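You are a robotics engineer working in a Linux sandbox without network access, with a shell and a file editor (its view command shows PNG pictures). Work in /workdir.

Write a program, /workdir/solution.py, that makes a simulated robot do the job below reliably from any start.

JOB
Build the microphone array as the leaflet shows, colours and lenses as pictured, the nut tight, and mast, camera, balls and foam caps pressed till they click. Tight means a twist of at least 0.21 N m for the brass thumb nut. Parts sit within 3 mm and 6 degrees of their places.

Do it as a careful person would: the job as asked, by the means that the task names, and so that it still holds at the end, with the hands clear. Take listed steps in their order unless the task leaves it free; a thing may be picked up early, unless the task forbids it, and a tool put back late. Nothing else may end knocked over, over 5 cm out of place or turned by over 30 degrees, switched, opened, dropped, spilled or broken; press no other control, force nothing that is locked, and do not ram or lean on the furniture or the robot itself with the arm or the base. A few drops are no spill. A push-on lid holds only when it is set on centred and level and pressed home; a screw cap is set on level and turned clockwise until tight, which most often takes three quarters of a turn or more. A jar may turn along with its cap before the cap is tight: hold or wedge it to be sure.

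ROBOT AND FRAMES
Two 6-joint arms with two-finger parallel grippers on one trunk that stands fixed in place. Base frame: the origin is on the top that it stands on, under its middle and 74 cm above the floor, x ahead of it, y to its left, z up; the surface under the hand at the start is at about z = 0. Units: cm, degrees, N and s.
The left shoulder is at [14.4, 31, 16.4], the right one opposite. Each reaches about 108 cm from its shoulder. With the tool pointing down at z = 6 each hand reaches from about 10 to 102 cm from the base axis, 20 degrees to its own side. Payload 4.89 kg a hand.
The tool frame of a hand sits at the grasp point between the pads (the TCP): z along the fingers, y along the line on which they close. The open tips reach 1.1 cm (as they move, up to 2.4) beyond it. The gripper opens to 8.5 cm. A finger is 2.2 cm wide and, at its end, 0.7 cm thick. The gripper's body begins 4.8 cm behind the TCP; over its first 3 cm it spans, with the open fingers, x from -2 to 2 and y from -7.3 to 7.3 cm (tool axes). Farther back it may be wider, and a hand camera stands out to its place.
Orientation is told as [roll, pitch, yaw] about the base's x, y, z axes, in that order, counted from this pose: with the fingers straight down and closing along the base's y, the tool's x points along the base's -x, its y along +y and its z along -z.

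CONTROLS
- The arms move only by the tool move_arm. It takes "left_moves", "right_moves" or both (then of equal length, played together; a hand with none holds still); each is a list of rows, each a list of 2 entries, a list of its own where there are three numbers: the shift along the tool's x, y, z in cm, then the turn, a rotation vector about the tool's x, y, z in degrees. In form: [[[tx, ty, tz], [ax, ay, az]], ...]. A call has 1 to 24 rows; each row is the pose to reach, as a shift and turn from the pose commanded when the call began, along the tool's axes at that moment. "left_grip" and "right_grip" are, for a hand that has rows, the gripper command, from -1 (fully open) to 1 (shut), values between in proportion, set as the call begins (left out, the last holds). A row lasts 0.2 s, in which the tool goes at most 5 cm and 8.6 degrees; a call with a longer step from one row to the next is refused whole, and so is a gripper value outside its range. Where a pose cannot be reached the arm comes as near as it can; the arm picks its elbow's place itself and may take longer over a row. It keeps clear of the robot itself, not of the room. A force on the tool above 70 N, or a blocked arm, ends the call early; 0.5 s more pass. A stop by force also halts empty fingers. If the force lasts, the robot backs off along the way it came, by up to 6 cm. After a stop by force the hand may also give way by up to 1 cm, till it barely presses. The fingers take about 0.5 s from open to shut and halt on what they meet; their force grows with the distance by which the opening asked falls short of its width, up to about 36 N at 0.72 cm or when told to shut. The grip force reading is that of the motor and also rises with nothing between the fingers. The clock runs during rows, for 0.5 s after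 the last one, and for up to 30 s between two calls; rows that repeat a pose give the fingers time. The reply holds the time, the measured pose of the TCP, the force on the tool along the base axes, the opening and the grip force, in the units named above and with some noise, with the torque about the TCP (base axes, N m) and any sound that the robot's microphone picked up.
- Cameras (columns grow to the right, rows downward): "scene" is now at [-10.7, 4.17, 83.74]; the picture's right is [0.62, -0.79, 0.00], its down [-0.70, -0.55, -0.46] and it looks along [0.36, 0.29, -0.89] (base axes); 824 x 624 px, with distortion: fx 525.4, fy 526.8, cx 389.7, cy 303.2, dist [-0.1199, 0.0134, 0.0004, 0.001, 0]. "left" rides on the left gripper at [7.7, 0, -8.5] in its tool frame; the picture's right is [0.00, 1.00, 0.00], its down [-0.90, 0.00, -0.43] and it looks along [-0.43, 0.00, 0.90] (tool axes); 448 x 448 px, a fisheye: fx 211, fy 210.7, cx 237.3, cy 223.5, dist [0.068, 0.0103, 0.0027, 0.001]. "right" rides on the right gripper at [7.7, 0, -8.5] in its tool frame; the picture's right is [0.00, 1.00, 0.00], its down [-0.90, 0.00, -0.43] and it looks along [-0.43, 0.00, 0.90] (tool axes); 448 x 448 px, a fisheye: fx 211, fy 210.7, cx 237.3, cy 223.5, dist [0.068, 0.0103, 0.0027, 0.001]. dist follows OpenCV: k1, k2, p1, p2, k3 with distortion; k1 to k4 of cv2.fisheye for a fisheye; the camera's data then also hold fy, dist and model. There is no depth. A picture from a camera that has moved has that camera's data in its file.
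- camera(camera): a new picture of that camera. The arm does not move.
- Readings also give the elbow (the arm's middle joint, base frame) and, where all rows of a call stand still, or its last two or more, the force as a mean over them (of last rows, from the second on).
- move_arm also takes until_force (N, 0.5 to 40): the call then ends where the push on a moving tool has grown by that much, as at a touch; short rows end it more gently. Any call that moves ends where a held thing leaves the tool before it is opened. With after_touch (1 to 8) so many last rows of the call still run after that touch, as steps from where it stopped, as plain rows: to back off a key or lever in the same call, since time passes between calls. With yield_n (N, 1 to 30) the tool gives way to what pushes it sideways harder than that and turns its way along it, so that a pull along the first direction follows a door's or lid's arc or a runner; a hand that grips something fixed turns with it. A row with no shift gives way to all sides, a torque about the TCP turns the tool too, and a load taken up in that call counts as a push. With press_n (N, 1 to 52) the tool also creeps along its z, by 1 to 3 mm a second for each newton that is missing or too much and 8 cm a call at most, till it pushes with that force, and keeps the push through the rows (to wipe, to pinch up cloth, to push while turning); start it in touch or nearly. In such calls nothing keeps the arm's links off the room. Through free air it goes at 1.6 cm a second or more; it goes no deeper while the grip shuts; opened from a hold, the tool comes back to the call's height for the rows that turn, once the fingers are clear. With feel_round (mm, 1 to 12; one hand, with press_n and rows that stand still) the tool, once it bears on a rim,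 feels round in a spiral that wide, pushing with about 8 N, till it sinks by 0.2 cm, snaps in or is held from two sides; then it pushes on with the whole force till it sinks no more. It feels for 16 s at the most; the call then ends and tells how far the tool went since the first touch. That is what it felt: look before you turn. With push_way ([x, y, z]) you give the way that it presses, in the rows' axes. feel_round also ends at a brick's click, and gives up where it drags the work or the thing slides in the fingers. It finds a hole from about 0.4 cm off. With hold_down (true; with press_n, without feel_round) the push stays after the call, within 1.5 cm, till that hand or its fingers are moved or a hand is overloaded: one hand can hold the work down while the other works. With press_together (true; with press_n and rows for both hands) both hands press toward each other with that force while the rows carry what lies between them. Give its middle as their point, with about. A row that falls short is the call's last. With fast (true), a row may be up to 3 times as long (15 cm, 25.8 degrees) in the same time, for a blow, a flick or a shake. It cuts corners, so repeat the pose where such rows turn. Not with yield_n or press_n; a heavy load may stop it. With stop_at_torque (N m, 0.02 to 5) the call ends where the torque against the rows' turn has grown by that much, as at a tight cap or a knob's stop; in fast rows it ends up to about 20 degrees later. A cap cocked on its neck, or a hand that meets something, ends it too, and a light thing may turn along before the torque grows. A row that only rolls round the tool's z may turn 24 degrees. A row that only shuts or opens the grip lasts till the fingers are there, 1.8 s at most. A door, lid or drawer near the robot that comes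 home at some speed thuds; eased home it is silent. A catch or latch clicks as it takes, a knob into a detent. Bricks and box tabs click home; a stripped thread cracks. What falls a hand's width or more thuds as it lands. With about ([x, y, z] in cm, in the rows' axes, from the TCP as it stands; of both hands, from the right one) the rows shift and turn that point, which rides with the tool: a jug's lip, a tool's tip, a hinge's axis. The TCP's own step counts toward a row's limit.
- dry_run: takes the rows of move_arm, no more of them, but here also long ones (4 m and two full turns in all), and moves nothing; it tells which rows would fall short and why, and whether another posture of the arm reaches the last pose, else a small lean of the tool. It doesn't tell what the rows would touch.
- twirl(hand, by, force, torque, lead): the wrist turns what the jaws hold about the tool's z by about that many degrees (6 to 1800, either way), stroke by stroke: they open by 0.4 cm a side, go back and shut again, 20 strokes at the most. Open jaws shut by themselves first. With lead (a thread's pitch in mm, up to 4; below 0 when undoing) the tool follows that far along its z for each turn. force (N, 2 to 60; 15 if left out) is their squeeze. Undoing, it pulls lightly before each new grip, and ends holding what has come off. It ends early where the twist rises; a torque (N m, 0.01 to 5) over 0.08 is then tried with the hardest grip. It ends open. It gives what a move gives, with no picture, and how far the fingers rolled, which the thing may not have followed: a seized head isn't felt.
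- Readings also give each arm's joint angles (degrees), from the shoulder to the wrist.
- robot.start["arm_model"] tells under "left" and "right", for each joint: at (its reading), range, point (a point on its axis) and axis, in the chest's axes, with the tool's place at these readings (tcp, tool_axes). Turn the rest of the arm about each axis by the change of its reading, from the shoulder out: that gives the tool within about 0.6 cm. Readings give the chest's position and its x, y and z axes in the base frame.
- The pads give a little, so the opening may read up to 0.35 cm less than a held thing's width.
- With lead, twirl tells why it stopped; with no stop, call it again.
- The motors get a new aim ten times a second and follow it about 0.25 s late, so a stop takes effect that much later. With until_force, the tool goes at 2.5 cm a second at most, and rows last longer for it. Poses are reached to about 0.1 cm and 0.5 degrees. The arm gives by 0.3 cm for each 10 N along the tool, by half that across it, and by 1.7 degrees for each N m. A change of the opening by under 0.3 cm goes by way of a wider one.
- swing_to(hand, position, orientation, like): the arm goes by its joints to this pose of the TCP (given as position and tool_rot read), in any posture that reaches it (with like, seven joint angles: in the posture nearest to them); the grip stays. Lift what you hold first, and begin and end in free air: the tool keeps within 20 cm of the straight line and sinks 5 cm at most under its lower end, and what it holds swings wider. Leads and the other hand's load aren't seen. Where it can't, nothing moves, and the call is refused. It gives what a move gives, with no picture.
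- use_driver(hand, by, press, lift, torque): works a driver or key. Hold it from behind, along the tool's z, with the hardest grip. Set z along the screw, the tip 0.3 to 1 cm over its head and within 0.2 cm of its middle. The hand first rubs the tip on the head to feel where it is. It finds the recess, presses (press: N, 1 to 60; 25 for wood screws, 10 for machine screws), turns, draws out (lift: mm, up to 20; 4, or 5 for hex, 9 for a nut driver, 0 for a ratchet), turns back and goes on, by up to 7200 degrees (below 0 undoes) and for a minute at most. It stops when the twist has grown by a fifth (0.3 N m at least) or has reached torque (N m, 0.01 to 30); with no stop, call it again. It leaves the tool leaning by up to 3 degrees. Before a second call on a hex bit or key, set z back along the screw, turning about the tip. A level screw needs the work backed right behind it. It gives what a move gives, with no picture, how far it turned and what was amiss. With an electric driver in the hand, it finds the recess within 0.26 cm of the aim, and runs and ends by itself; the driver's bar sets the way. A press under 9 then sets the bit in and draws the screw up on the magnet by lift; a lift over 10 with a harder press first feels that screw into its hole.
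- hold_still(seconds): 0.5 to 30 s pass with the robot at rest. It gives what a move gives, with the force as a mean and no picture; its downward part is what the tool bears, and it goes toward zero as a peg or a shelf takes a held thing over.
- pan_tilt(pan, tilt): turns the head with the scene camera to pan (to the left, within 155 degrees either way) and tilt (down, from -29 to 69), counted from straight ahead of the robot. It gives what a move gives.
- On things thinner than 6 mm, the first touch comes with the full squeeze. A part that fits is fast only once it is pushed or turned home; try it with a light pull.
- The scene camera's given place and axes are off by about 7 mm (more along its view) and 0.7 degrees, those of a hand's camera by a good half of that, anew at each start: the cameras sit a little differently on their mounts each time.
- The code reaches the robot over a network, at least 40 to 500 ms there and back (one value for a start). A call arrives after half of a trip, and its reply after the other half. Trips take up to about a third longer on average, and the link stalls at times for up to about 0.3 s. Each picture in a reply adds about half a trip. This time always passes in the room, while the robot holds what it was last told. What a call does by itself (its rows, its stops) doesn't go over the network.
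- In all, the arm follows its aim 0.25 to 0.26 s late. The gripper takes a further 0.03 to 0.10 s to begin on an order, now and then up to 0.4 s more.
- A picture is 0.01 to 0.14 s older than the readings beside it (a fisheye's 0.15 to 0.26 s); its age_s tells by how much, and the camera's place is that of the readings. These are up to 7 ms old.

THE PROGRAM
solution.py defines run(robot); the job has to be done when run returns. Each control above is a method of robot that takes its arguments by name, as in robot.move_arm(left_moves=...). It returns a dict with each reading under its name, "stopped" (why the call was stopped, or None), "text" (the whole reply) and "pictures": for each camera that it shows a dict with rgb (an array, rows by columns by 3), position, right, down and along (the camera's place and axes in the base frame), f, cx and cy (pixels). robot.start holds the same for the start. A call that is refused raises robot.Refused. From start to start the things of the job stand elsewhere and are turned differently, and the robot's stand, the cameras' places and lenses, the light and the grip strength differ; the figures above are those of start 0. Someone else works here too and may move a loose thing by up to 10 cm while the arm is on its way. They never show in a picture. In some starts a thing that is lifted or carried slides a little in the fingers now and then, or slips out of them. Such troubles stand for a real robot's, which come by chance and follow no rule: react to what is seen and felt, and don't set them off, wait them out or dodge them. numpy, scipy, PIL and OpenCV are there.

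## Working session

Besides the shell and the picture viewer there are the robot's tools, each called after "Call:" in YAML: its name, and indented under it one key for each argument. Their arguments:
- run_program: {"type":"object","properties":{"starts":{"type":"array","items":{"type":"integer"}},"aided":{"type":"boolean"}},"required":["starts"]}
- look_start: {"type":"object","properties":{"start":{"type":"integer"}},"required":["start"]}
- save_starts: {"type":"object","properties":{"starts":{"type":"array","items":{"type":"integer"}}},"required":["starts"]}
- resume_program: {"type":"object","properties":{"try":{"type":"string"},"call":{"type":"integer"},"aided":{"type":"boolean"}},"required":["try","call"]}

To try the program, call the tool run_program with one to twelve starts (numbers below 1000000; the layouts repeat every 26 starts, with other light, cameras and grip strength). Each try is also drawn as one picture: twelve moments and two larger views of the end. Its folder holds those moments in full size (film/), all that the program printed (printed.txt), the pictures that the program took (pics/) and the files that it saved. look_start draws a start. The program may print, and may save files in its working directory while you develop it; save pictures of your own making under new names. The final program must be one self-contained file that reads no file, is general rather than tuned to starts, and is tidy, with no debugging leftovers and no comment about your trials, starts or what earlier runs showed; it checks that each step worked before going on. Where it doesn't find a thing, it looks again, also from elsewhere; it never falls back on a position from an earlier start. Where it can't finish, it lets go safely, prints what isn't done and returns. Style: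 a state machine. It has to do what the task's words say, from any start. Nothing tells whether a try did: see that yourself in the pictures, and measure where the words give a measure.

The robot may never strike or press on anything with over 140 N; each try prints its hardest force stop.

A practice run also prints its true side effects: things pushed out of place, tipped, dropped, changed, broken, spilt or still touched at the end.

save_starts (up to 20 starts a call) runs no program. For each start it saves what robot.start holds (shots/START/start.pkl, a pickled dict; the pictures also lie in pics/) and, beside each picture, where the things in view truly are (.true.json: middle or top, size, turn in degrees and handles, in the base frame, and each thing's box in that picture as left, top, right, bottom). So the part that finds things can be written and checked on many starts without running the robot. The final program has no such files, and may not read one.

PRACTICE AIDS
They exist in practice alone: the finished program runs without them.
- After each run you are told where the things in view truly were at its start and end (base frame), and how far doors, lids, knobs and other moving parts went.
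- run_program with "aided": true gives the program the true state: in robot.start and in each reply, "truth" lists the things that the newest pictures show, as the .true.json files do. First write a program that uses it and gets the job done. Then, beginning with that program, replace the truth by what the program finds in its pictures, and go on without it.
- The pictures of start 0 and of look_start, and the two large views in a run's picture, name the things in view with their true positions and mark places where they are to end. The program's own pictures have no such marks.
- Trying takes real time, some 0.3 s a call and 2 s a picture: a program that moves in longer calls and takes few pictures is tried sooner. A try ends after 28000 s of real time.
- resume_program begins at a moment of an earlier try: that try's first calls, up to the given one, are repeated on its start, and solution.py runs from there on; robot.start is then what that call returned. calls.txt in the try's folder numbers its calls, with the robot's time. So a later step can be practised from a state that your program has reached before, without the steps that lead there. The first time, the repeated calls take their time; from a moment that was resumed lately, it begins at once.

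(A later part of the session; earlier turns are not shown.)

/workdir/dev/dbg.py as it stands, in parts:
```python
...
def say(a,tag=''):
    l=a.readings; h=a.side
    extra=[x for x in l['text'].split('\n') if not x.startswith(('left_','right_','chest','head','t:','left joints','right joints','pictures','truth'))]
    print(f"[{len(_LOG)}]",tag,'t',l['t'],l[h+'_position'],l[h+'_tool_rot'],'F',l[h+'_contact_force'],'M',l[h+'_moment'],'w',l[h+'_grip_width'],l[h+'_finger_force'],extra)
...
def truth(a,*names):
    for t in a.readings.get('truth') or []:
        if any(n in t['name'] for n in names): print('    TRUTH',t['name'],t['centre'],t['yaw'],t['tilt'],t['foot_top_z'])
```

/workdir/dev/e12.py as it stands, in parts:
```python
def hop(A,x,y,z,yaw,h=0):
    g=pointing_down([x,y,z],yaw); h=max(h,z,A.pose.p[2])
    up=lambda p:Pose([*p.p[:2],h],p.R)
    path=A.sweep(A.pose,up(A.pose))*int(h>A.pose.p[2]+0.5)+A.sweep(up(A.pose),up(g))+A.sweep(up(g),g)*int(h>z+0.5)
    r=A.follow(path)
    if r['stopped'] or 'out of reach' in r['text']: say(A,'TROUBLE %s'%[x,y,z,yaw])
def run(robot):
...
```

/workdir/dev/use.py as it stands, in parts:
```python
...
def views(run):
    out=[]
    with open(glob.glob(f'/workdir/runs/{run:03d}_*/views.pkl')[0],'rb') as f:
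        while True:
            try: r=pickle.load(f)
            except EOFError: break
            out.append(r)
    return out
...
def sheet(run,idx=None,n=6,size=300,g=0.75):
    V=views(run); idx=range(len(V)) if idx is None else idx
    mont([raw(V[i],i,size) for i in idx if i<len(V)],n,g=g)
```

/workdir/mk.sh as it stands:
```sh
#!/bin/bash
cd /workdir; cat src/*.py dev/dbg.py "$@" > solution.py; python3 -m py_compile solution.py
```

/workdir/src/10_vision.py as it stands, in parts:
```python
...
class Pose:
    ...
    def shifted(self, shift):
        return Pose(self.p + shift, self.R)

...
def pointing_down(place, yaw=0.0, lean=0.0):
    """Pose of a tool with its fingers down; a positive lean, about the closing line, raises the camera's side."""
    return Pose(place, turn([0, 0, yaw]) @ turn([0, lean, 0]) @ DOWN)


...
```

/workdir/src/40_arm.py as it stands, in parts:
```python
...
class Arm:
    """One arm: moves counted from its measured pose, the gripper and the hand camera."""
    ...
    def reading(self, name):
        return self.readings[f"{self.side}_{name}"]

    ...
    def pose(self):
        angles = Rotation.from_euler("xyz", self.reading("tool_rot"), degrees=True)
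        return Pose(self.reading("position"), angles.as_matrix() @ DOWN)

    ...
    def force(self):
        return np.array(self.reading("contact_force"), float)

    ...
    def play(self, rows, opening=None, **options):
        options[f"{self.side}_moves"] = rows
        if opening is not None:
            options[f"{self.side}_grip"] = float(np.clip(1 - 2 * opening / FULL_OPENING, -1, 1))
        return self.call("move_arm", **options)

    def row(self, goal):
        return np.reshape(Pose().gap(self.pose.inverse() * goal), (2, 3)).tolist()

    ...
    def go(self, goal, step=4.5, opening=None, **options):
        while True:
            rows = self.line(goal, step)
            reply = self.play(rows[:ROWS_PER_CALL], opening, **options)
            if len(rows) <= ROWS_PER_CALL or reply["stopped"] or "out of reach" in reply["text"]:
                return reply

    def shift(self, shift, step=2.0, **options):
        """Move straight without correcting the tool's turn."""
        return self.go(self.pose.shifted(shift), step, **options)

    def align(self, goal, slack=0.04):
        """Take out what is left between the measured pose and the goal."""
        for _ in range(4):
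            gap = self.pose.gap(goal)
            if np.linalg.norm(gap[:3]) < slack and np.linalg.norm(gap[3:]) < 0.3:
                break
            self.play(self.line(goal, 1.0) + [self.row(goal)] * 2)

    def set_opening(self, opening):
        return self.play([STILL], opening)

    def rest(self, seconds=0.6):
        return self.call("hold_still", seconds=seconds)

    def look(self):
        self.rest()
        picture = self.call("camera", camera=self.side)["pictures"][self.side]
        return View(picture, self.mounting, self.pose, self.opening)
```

View /workdir/m.png

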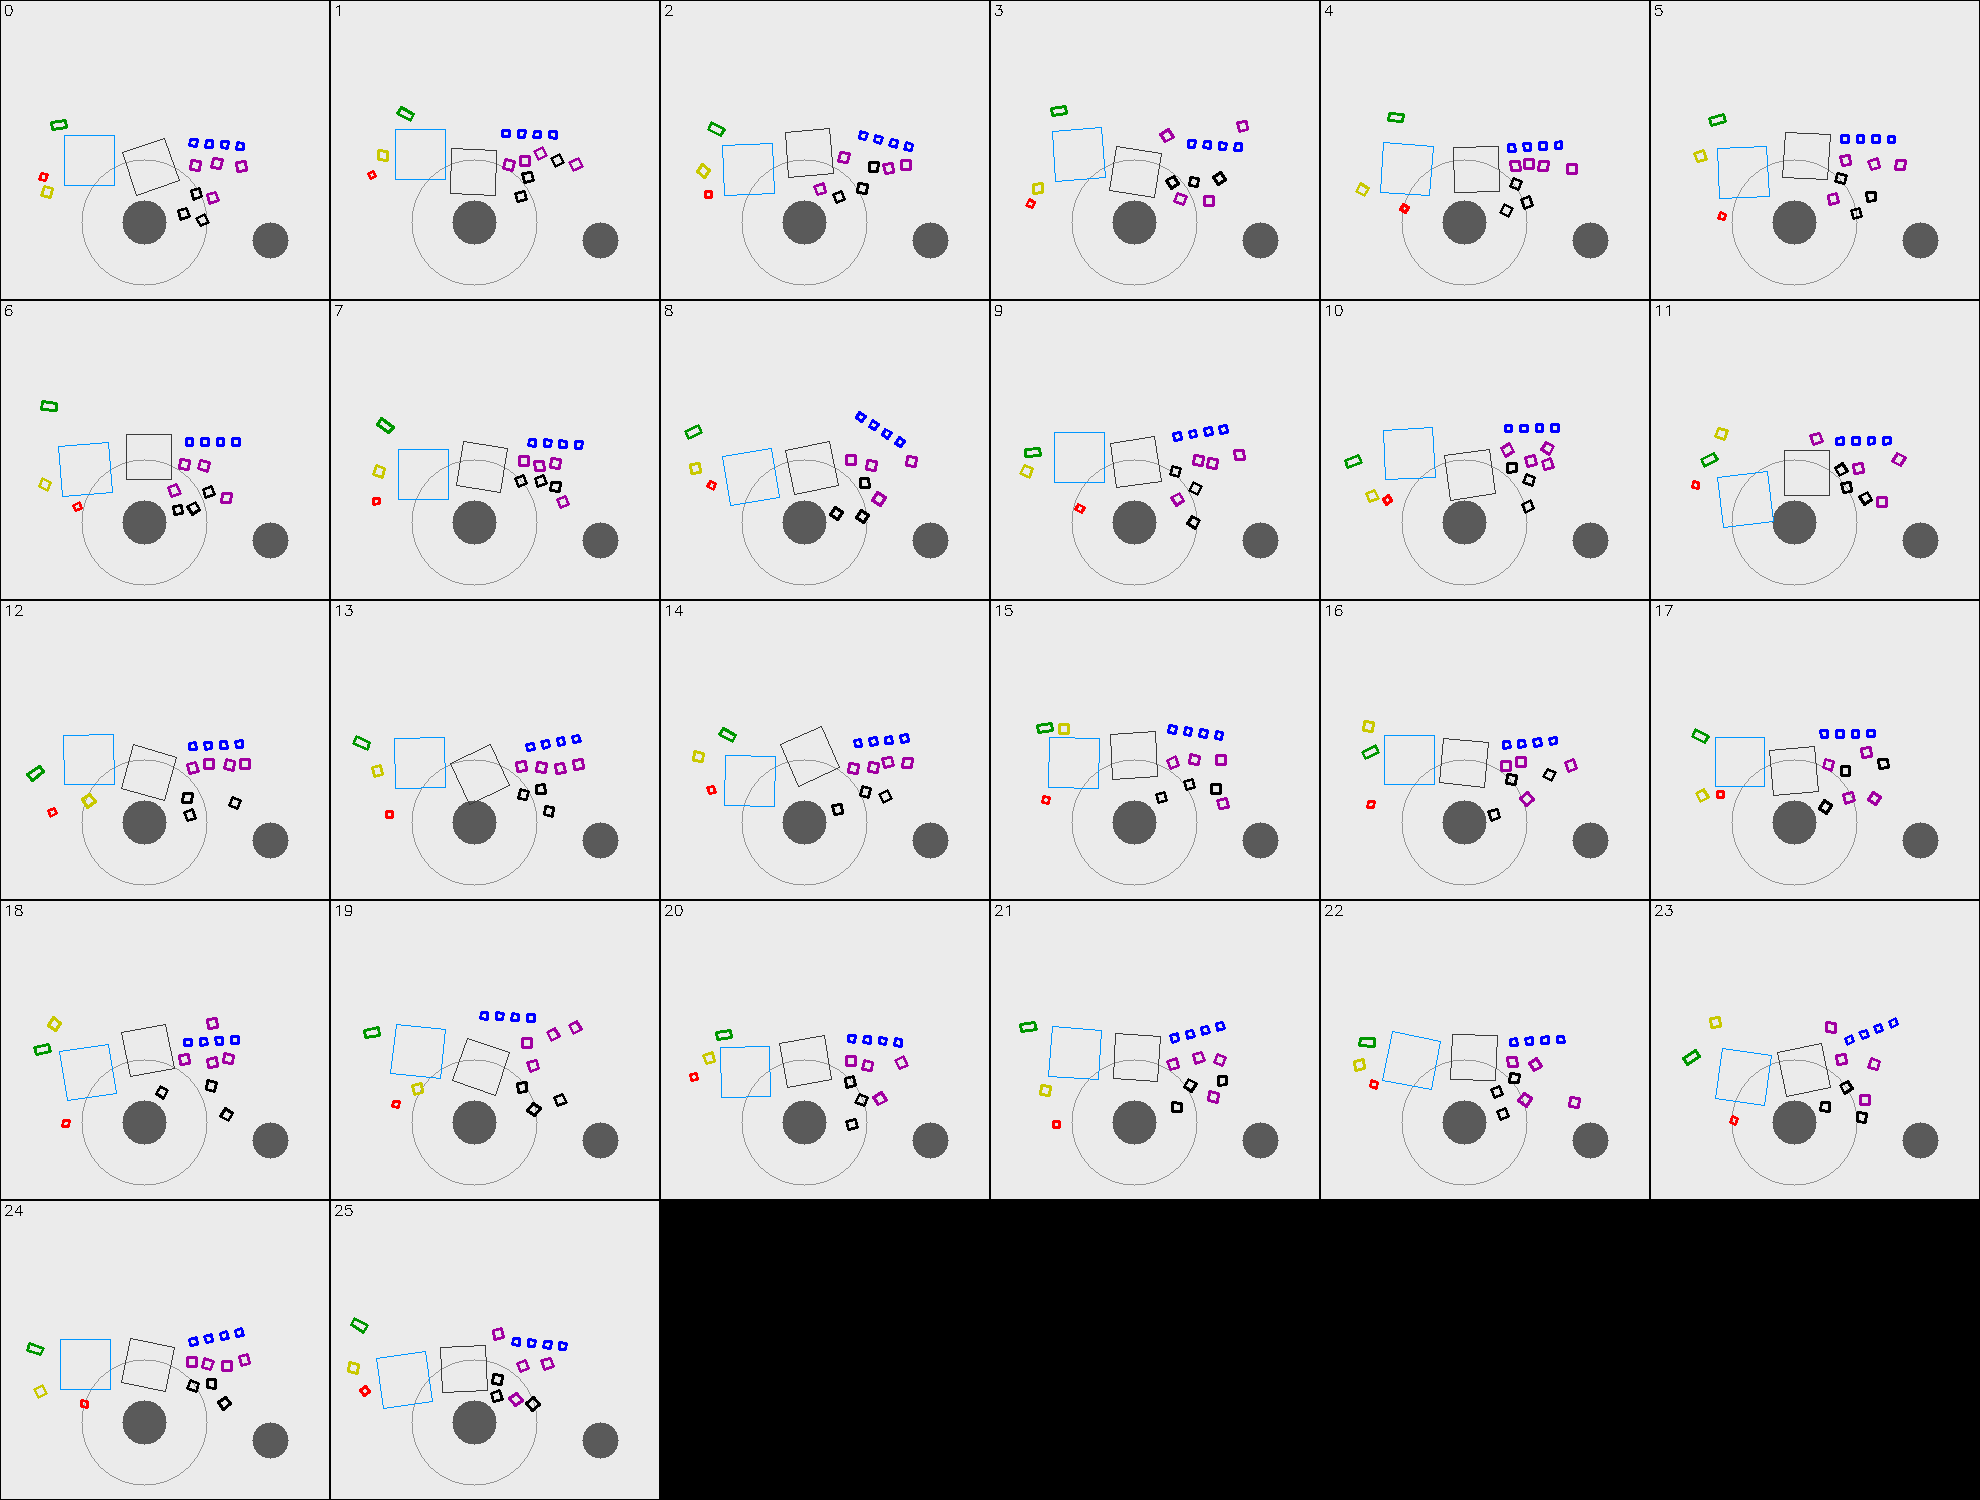

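```bash
cd /workdir; python3 - <<'EOF'
s=open('dev/use.py').read()
s=s.replace("""glob.glob(f'/workdir/runs/{run:03d}_*/views.pkl')[0]""","""glob.glob(f'/workdir/runs/{run:03d}_*/views.pkl' if isinstance(run,int) else f'/workdir/runs/{run[0]:03d}_start{run[1]}/views.pkl')[0]""")
open('dev/use.py','w').write(s)
EOF
python3 -c "
from dev.use import *
sheet((16,8),range(22),6,270)"
```

```text
(no output)
```

View /workdir/m.png

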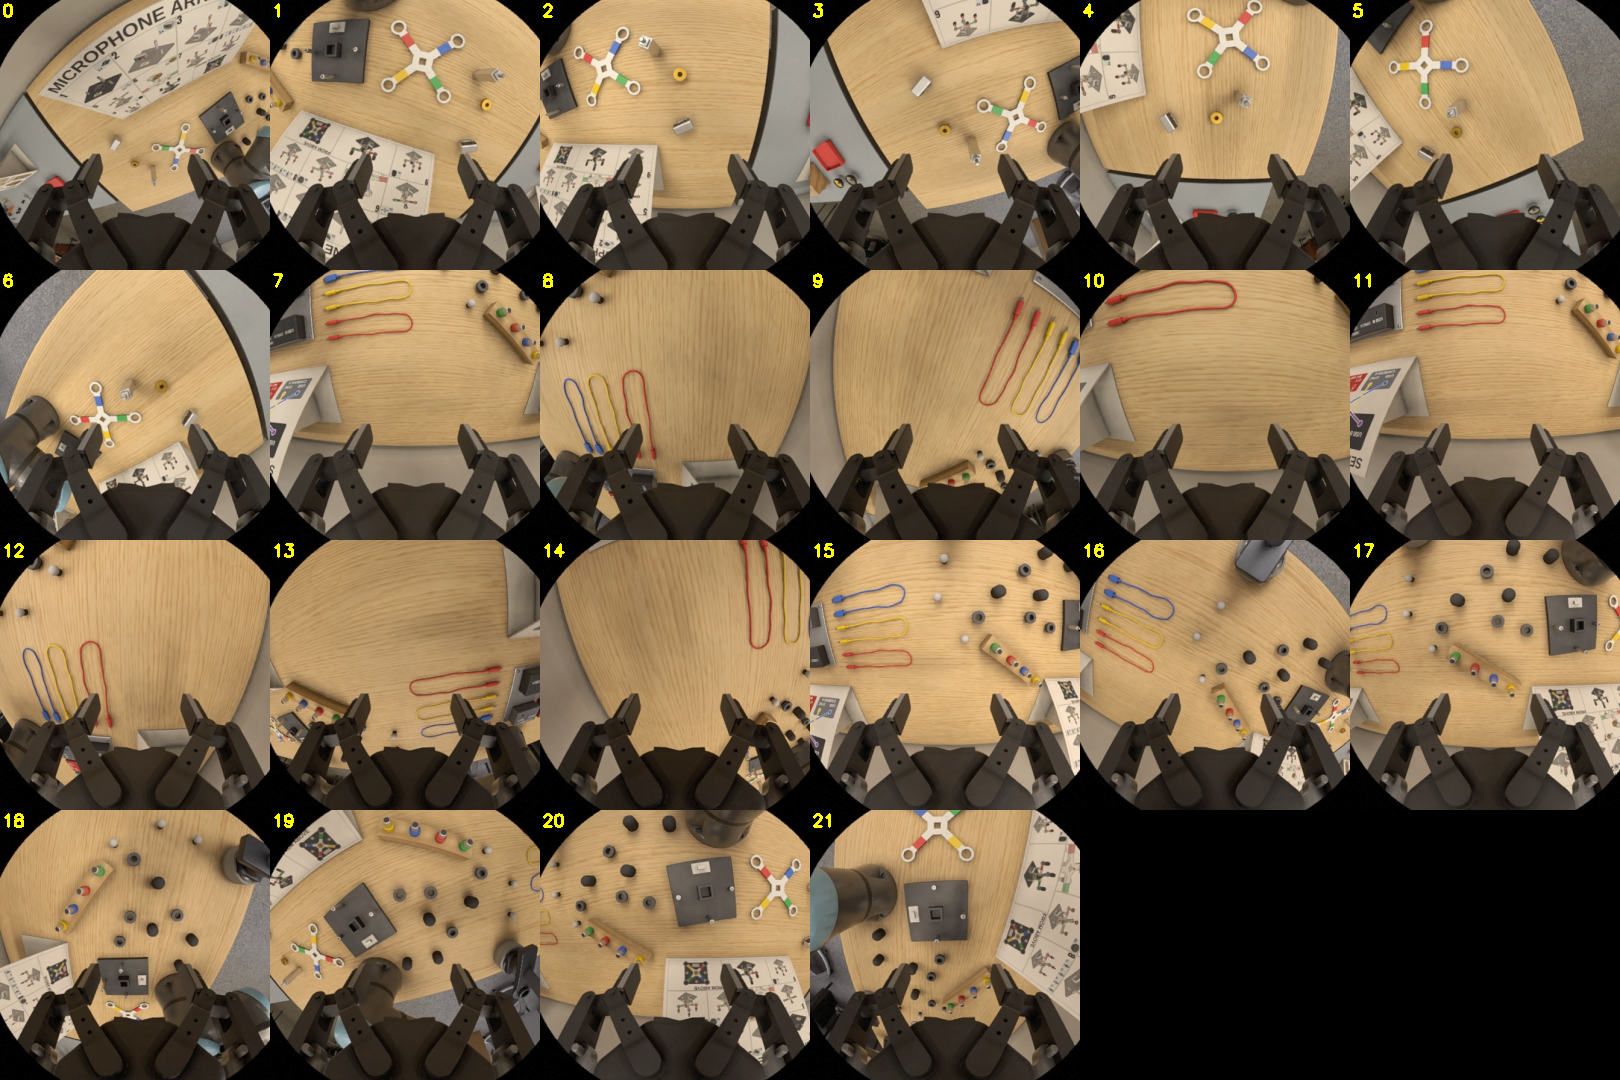

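```bash
cd /workdir; sed -n '1,6p' dev/e12.py > dev/hop.py; cat > dev/e13.py <<'EOF'
def run(robot):
    rd=dict(robot.start); L,R=Arm(robot,'left',rd),Arm(robot,'right',rd)
    b=[t for t in rd['truth'] if t['name']=='array base'][0]
    L.shift([0,0,36-L.pose.p[2]],4); hop(R,30,-55,48,0)
    hop(L,34,45,36,0); hop(L,34,5,45,-30); hop(L,12,8,64,-55)
    hop(R,34,0,22,0); hop(R,*b['centre'][:2],14,b['yaw']+90); R.set_opening(4.7)
    g=pointing_down([*b['centre'][:2],3.8],b['yaw']+90); R.align(g.shifted([0,0,5])); R.go(g,1.0,until_force=8); R.set_opening(0); R.rest(); say(R,'grip')
    R.shift([0,0,2],0.5); R.rest(2); say(R,'lift'); R.shift([0,0,-2],0.5); R.set_opening(5); R.shift([0,0,8])
EOF
./mk.sh dev/hop.py dev/e13.py
```

```text
(no output)
```

Call:
run_program:
  starts: [8,11]
  aided: true

```text
start 8: the program ran to its end; ended at 50 s after 22 calls; force stops 0; side effects: none; picture: runs/017_start8/film.png
truly, at the start (base frame, cm): array base middle [24.1, 39.3, 3.4], turned -78.0 degrees; white cross middle [21.0, 59.6, 0.4], turned 9.0 degrees; rubber mount middle [26.7, 26.4, 0.9], turned -90.0 degrees; red pencil microphone middle [35.4, 14.4, 3.7], turned -123.0 degrees; rubber mount middle [24.9, 19.6, 0.9], turned -95.0 degrees; yellow pencil microphone middle [41.0, 23.1, 3.7], turned -123.0 degrees; rubber mount middle [13.7, 17.0, 0.9], turned -124.0 degrees; green pencil microphone middle [32.6, 10.0, 3.7], turned -123.0 degrees; rubber mount middle [26.1, 6.2, 0.9], turned -93.0 degrees; blue pencil microphone middle [38.2, 18.8, 3.7], turned -123.0 degrees; square mast middle [18.3, 72.7, 5.3], turned -116.0 degrees; brass thumb nut middle [23.8, 78.1, 0.8], turned -84.0 degrees; stereo camera middle [36.0, 78.8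, 1.7], turned -65.0 degrees; round foam cap middle [8.8, 31.2, 1.9], turned -123.0 degrees; round foam cap middle [7.8, 22.6, 1.9], turned -124.0 degrees; round foam cap middle [19.0, 21.8, 1.9], turned -89.0 degrees
truly, at the end (base frame, cm): array base middle [24.2, 39.3, 3.4], turned -78.0 degrees; white cross middle [21.0, 59.6, 0.4], turned 9.0 degrees; rubber mount middle [26.7, 26.4, 0.9], turned -90.0 degrees; red pencil microphone middle [35.4, 14.4, 3.7], turned -123.0 degrees; rubber mount middle [24.9, 19.6, 0.9], turned -95.0 degrees; yellow pencil microphone middle [41.0, 23.1, 3.7], turned -123.0 degrees; rubber mount middle [13.7, 17.0, 0.9], turned -124.0 degrees; green pencil microphone middle [32.6, 10.0, 3.7], turned -123.0 degrees; rubber mount middle [26.1, 6.2, 0.9], turned -93.0 degrees; blue pencil microphone middle [38.2, 18.8, 3.7], turned -123.0 degrees; square mast middle [18.3, 72.7, 5.3], turned -116.0 degrees; brass thumb nut middle [23.8, 78.1, 0.8], turned -84.0 degrees; stereo camera middle [36.0, 78.8, 1.7], turned -65.0 degrees; round foam cap middle [8.8, 31.2, 1.9], turned -123.0 degrees; round foam cap middle [7.8, 22.6, 1.9], turned -124.0 degrees; round foam cap middle [19.0, 21.8, 1.9], turned -89.0 degrees
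[0] grip t 40.2 [24.04, 39.24, 3.92] [0.1, 0.0, 11.8] F [-0.6, 4.6, 0.4] M [-0.05, -0.13, 0.0] w 3.22 25.1 []
[0] lift t 44.5 [24.11, 39.2, 5.78] [-0.1, 0.1, 11.8] F [0.0, 0.0, -20.4] M [0.02, 0.01, -0.02] w 3.22 24.4 []

start 11: the program ran to its end; ended at 50 s after 22 calls; force stops 0; side effects: none; picture: runs/017_start11/film.png
truly, at the start (base frame, cm): array base middle [22.5, 37.8, 3.4], turned -90.0 degrees; white cross middle [13.5, 58.2, 0.4], turned 7.0 degrees; rubber mount middle [33.7, 34.5, 0.9], turned -73.0 degrees; red pencil microphone middle [33.1, 16.2, 3.7], turned -89.0 degrees; rubber mount middle [23.8, 20.5, 0.9], turned -82.0 degrees; yellow pencil microphone middle [32.9, 26.6, 3.7], turned -89.0 degrees; rubber mount middle [12.7, 12.6, 0.9], turned -89.0 degrees; green pencil microphone middle [33.1, 11.0, 3.7], turned -89.0 degrees; rubber mount middle [26.9, 7.0, 0.9], turned -117.0 degrees; blue pencil microphone middle [33.0, 21.4, 3.7], turned -89.0 degrees; square mast middle [18.4, 74.8, 5.3], turned -98.0 degrees; brass thumb nut middle [35.4, 66.2, 0.8], turned -107.0 degrees; stereo camera middle [26.8, 70.3, 1.7], turned -62.0 degrees; round foam cap middle [23.4, 26.2, 1.9], turned -59.0 degrees; round foam cap middle [17.5, 24.4, 1.9], turned -82.0 degrees; round foam cap middle [13.9, 18.1, 1.9], turned -61.0 degrees
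truly, at the end (base frame, cm): array base middle [22.5, 37.8, 3.4], turned -90.0 degrees; white cross middle [13.5, 58.2, 0.4], turned 7.0 degrees; rubber mount middle [33.7, 34.5, 0.9], turned -73.0 degrees; red pencil microphone middle [33.1, 16.2, 3.7], turned -89.0 degrees; rubber mount middle [23.8, 20.5, 0.9], turned -82.0 degrees; yellow pencil microphone middle [32.9, 26.6, 3.7], turned -89.0 degrees; rubber mount middle [12.7, 12.6, 0.9], turned -89.0 degrees; green pencil microphone middle [33.1, 11.0, 3.7], turned -89.0 degrees; rubber mount middle [26.9, 7.0, 0.9], turned -117.0 degrees; blue pencil microphone middle [33.0, 21.4, 3.7], turned -89.0 degrees; square mast middle [18.4, 74.8, 5.3], turned -98.0 degrees; brass thumb nut middle [35.4, 66.2, 0.8], turned -107.0 degrees; stereo camera middle [26.8, 70.3, 1.7], turned -62.0 degrees; round foam cap middle [23.4, 26.2, 1.9], turned -59.0 degrees; round foam cap middle [17.5, 24.4, 1.9], turned -82.0 degrees; round foam cap middle [13.9, 18.1, 1.9], turned -61.0 degrees
[0] grip t 40.2 [22.47, 37.83, 7.62] [-0.3, -0.1, -0.1] F [1.0, -0.9, -0.3] M [-0.01, -0.04, 0.01] w 0.02 15.5 []
[0] lift t 45.0 [22.51, 37.92, 9.6] [-0.3, -0.1, -0.1] F [0.0, -0.3, -0.1] M [0.06, -0.01, 0.0] w 0.02 15.0 []
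```

```bash
cd /workdir; cat > dev/e13.py <<'EOF'
def run(robot):
    rd=dict(robot.start); L,R=Arm(robot,'left',rd),Arm(robot,'right',rd)
    b=[t for t in rd['truth'] if t['name']=='array base'][0]
    L.shift([0,0,36-L.pose.p[2]],4); hop(R,30,-55,48,0)
    hop(L,34,45,36,0); hop(L,34,5,45,-30); hop(L,12,8,64,-55)
    hop(R,34,0,22,0); hop(R,*b['centre'][:2],16,b['yaw']+90); R.set_opening(4.7)
    print(robot.dry_run(right_moves=[R.row(pointing_down([*b['centre'][:2],3.8],b['yaw']+90))])['text'])
    hop(R,*b['centre'][:2],16,b['yaw']+270)
    g=pointing_down([*b['centre'][:2],3.8],b['yaw']+270); R.align(g.shifted([0,0,5])); R.go(g,1.0,until_force=8); say(R); R.set_opening(0); R.rest(); say(R,'grip')
    R.shift([0,0,2],0.5); R.rest(2); say(R,'lift'); R.shift([0,0,9],2); say(R); hop(R,49,-15,14.8,180); R.rest(); say(R,'carried');  R.shift([0,0,-9],2); R.rest(); say(R); R.shift([0,0,-2],0.5); R.rest(); say(R); R.set_opening(5); R.shift([0,0,8])
EOF
./mk.sh dev/hop.py dev/e13.py
```

```text
(no output)
```

Call:
run_program:
  starts: [11]
  aided: true

```text
start 11: the program ran to its end; ended at 73 s after 32 calls; force stops 0; side effects: none; picture: runs/018_start11/film.png
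truly, at the start (base frame, cm): array base middle [22.5, 37.8, 3.4], turned -90.0 degrees; white cross middle [13.5, 58.2, 0.4], turned 7.0 degrees; rubber mount middle [33.7, 34.5, 0.9], turned -73.0 degrees; red pencil microphone middle [33.1, 16.2, 3.7], turned -89.0 degrees; rubber mount middle [23.8, 20.5, 0.9], turned -82.0 degrees; yellow pencil microphone middle [32.9, 26.6, 3.7], turned -89.0 degrees; rubber mount middle [12.7, 12.6, 0.9], turned -89.0 degrees; green pencil microphone middle [33.1, 11.0, 3.7], turned -89.0 degrees; rubber mount middle [26.9, 7.0, 0.9], turned -117.0 degrees; blue pencil microphone middle [33.0, 21.4, 3.7], turned -89.0 degrees; square mast middle [18.4, 74.8, 5.3], turned -98.0 degrees; brass thumb nut middle [35.4, 66.2, 0.8], turned -107.0 degrees; stereo camera middle [26.8, 70.3, 1.7], turned -62.0 degrees; round foam cap middle [23.4, 26.2, 1.9], turned -59.0 degrees; round foam cap middle [17.5, 24.4, 1.9], turned -82.0 degrees; round foam cap middle [13.9, 18.1, 1.9], turned -61.0 degrees
truly, at the end (base frame, cm): array base middle [25.8, 37.2, 4.2], turned -89.0 degrees; white cross middle [13.5, 58.2, 0.4], turned 7.0 degrees; rubber mount middle [34.3, 34.4, 1.0], turned -73.0 degrees; red pencil microphone middle [33.1, 16.2, 3.7], turned -89.0 degrees; rubber mount middle [23.8, 20.5, 0.9], turned -82.0 degrees; yellow pencil microphone middle [32.9, 26.6, 3.7], turned -89.0 degrees; rubber mount middle [12.7, 12.6, 0.9], turned -89.0 degrees; green pencil microphone middle [33.1, 11.0, 3.7], turned -89.0 degrees; rubber mount middle [26.9, 7.0, 0.9], turned -117.0 degrees; blue pencil microphone middle [33.0, 21.4, 3.7], turned -89.0 degrees; square mast middle [18.4, 74.8, 5.3], turned -98.0 degrees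; brass thumb nut middle [35.4, 66.2, 0.8], turned -107.0 degrees; stereo camera middle [26.8, 70.3, 1.7], turned -62.0 degrees; round foam cap middle [23.4, 26.2, 1.9], turned -59.0 degrees; round foam cap middle [17.5, 24.4, 1.9], turned -82.0 degrees; round foam cap middle [13.9, 18.1, 1.9], turned -61.0 degrees
right hand would fall short: row 1 (row 1: the arm would meet the other arm; short by 4.2 cm and 0.0 degrees; no clear posture reaches the last pose from here; it does with the tool turned by [0.0, 15.0, 0.0] degrees about the base axes)
[0]  t 46.5 [22.62, 37.89, 3.77] [0.2, 0.0, -179.8] F [0.8, -0.4, -0.9] M [0.01, -0.01, 0.02] w 4.71 0.0 []
[0] grip t 49.5 [22.61, 37.84, 3.78] [0.4, 0.0, -179.8] F [-1.3, -2.2, 0.4] M [-0.36, 0.06, 0.02] w 3.23 20.8 []
[0] lift t 54.0 [22.44, 37.77, 5.76] [0.3, 0.1, -179.8] F [0.5, 0.4, -20.3] M [-0.02, -0.05, 0.02] w 3.23 20.5 []
[0]  t 56.1 [22.59, 37.91, 15.17] [-0.2, 0.1, -179.8] F [-0.3, 0.7, 0.8] M [-0.01, 0.0, -0.03] w 0.01 14.9 ['stopped in row 6 (right hand): the held thing left the tool; the commanded pose is now the measured one']
[0] carried t 62.8 [48.78, -15.02, 15.19] [0.1, 0.1, 179.7] F [0.0, 0.8, 0.2] M [0.01, -0.01, 0.02] w 0.01 15.0 []
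[0]  t 66.2 [48.72, -14.95, 6.2] [0.1, 0.1, 179.7] F [0.2, 0.2, -0.5] M [0.0, 0.03, 0.03] w 0.01 15.1 []
[0]  t 69.3 [48.73, -14.96, 4.28] [0.1, 0.1, 179.7] F [0.2, 0.1, 0.7] M [0.04, -0.02, 0.02] w 0.01 15.6 []
```

```bash
cd /workdir; cat runs/018_start11/calls.txt | tail -16; cat > dev/e14.py <<'EOF'
def run(robot):
    rd=dict(robot.start); rd['arm_model']={'left':{'point':[[6,42,0]]},'right':{'point':[[6,-42,0]]}}; L,R=Arm(robot,'left',rd),Arm(robot,'right',rd)
    R.shift([0,0,0.9]); R.set_opening(0); R.rest()
    for i in range(16):
        R.play([[[0,0,0.12],[0,0,0]]]*4); print(R.pose.p[2],R.force[2],end=' | ')
    R.set_opening(4.7); R.align(pointing_down([22.5,37.8,3.7],180)); R.set_opening(0); R.rest(); print()
    R.shift([0,0,1.2],0.2)
    for i in range(4):
        R.rest(5); R.look(); print(R.pose.p[2],R.force[2],R.opening,end=' '); truth(R,'base')
    for st in (0.5,1,2,3):
        R.shift([0,0,6],st); print('up',st,R.pose.p[2],R.force[2],R.opening,end=' ');  R.look(); truth(R,'base')
        if R.opening<1: break
        R.shift([0,0,-6],st); print('down',st,R.pose.p[2],R.force[2],R.opening,end=' ');  R.look(); truth(R,'base')
        if R.opening<1: break
EOF
./mk.sh dev/hop.py dev/e14.py
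```

```text
17 43.7 s move_arm
18 46.5 s move_arm
19 48.1 s move_arm
20 49.5 s hold_still
21 51.2 s move_arm
22 54.0 s hold_still
23 56.1 s move_arm
24 58.9 s move_arm
25 61.5 s move_arm
26 62.8 s hold_still
27 64.8 s move_arm
28 66.2 s hold_still
29 67.9 s move_arm
30 69.3 s hold_still
31 70.7 s move_arm
32 72.4 s move_arm
```

Call:
resume_program:
  try: "018_start11"
  call: 18
  aided: true

```text
start 11: the program ran to its end; ended at 122 s after 42 calls; force stops 0; side effects: none; picture: runs/019_start11/film.png
truly, at the start (base frame, cm): array base middle [22.5, 37.8, 3.4], turned -90.0 degrees; white cross middle [13.5, 58.2, 0.4], turned 7.0 degrees; rubber mount middle [33.7, 34.5, 0.9], turned -73.0 degrees; red pencil microphone middle [33.1, 16.2, 3.7], turned -89.0 degrees; rubber mount middle [23.8, 20.5, 0.9], turned -82.0 degrees; yellow pencil microphone middle [32.9, 26.6, 3.7], turned -89.0 degrees; rubber mount middle [12.7, 12.6, 0.9], turned -89.0 degrees; green pencil microphone middle [33.1, 11.0, 3.7], turned -89.0 degrees; rubber mount middle [26.9, 7.0, 0.9], turned -117.0 degrees; blue pencil microphone middle [33.0, 21.4, 3.7], turned -89.0 degrees; square mast middle [18.4, 74.8, 5.3], turned -98.0 degrees; brass thumb nut middle [35.4, 66.2, 0.8], turned -107.0 degrees; stereo camera middle [26.8, 70.3, 1.7], turned -62.0 degrees; round foam cap middle [23.4, 26.2, 1.9], turned -59.0 degrees; round foam cap middle [17.5, 24.4, 1.9], turned -82.0 degrees; round foam cap middle [13.9, 18.1, 1.9], turned -61.0 degrees
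truly, at the end (base frame, cm): array base middle [23.5, 38.0, 3.4], turned -91.0 degrees; white cross middle [13.5, 58.2, 0.4], turned 7.0 degrees; rubber mount middle [33.7, 34.5, 0.9], turned -73.0 degrees; red pencil microphone middle [33.1, 16.2, 3.7], turned -89.0 degrees; rubber mount middle [23.8, 20.5, 0.9], turned -82.0 degrees; yellow pencil microphone middle [32.9, 26.6, 3.7], turned -89.0 degrees; rubber mount middle [12.7, 12.6, 0.9], turned -89.0 degrees; green pencil microphone middle [33.1, 11.0, 3.7], turned -89.0 degrees; rubber mount middle [26.9, 7.0, 0.9], turned -117.0 degrees; blue pencil microphone middle [33.0, 21.4, 3.7], turned -89.0 degrees; square mast middle [18.4, 74.8, 5.3], turned -98.0 degrees; brass thumb nut middle [35.4, 66.2, 0.8], turned -107.0 degrees; stereo camera middle [26.8, 70.3, 1.7], turned -62.0 degrees; round foam cap middle [23.4, 26.2, 1.9], turned -59.0 degrees; round foam cap middle [17.5, 24.4, 1.9], turned -82.0 degrees; round foam cap middle [13.9, 18.1, 1.9], turned -61.0 degrees
4.68 2.5 | 4.67 5.0 | 4.67 5.1 | 4.66 10.6 | 4.66 12.0 | 4.65 15.3 | 4.64 15.8 | 4.64 19.7 | 4.49 18.9 | 4.37 16.7 | 4.3 17.8 | 4.19 17.8 | 4.12 18.6 | 3.97 18.4 | 3.92 18.7 | 3.78 19.1 | 
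4.85 -20.9 3.22     TRUTH array base [22.5, 37.8, 4.5] -90.0 0 [1.1, 7.8]
4.85 -20.7 3.22     TRUTH array base [22.5, 37.8, 4.5] -90.0 0 [1.1, 7.8]
4.85 -21.6 3.22     TRUTH array base [22.5, 37.8, 4.5] -90.0 0 [1.1, 7.8]
4.85 -19.7 3.22     TRUTH array base [22.5, 37.8, 4.5] -90.0 0 [1.1, 7.8]
up 0.5 10.83 -0.5 0.0     TRUTH array base [23.5, 38.0, 3.4] -91.0 0 [0.0, 6.7]
```

```bash
cd /workdir; cat > dev/e12.py <<'EOF'
def run(robot):
    rd=dict(robot.start); L,R=Arm(robot,'left',rd),Arm(robot,'right',rd)
    L.shift([0,0,36-L.pose.p[2]],4); hop(R,30,-55,48,0)
    for p in ((44,62,33,150),(32,62,22,20),(32,79,22,0),(28,74,22,160),(22,76,22,90),(12,78,22,60),(20,76,22,-40)):
        hop(L,*p); L.look()
    hop(L,34,45,34,0)
    for p in ((50,-10,24,0),(46,-14,14,-90),(44,-12,16,110),(52,-12,12,0)):
        hop(L,*p); L.look()
    hop(L,34,5,45,-30); hop(L,12,8,64,-55)
    for p in ((52,-14,24,0),(46,-14,14,-90),(44,-12,16,170),(52,-10,13,80),(34,0,22,0),(22,4,22,30),(32,18,22,0),(22,20,22,100),(20,26,22,160),(31,34,22,0),(28,38,22,-80),(42,20,33,180)):
        if p[2]==33: hop(R,32,18,22,0)
        hop(R,*p); R.look()
    R.set_opening(0); R.rest(); R.rest(); print('grip',R.reading('finger_force'))
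EOF
./mk.sh dev/hop.py dev/e12.py
```

```text
(no output)
```

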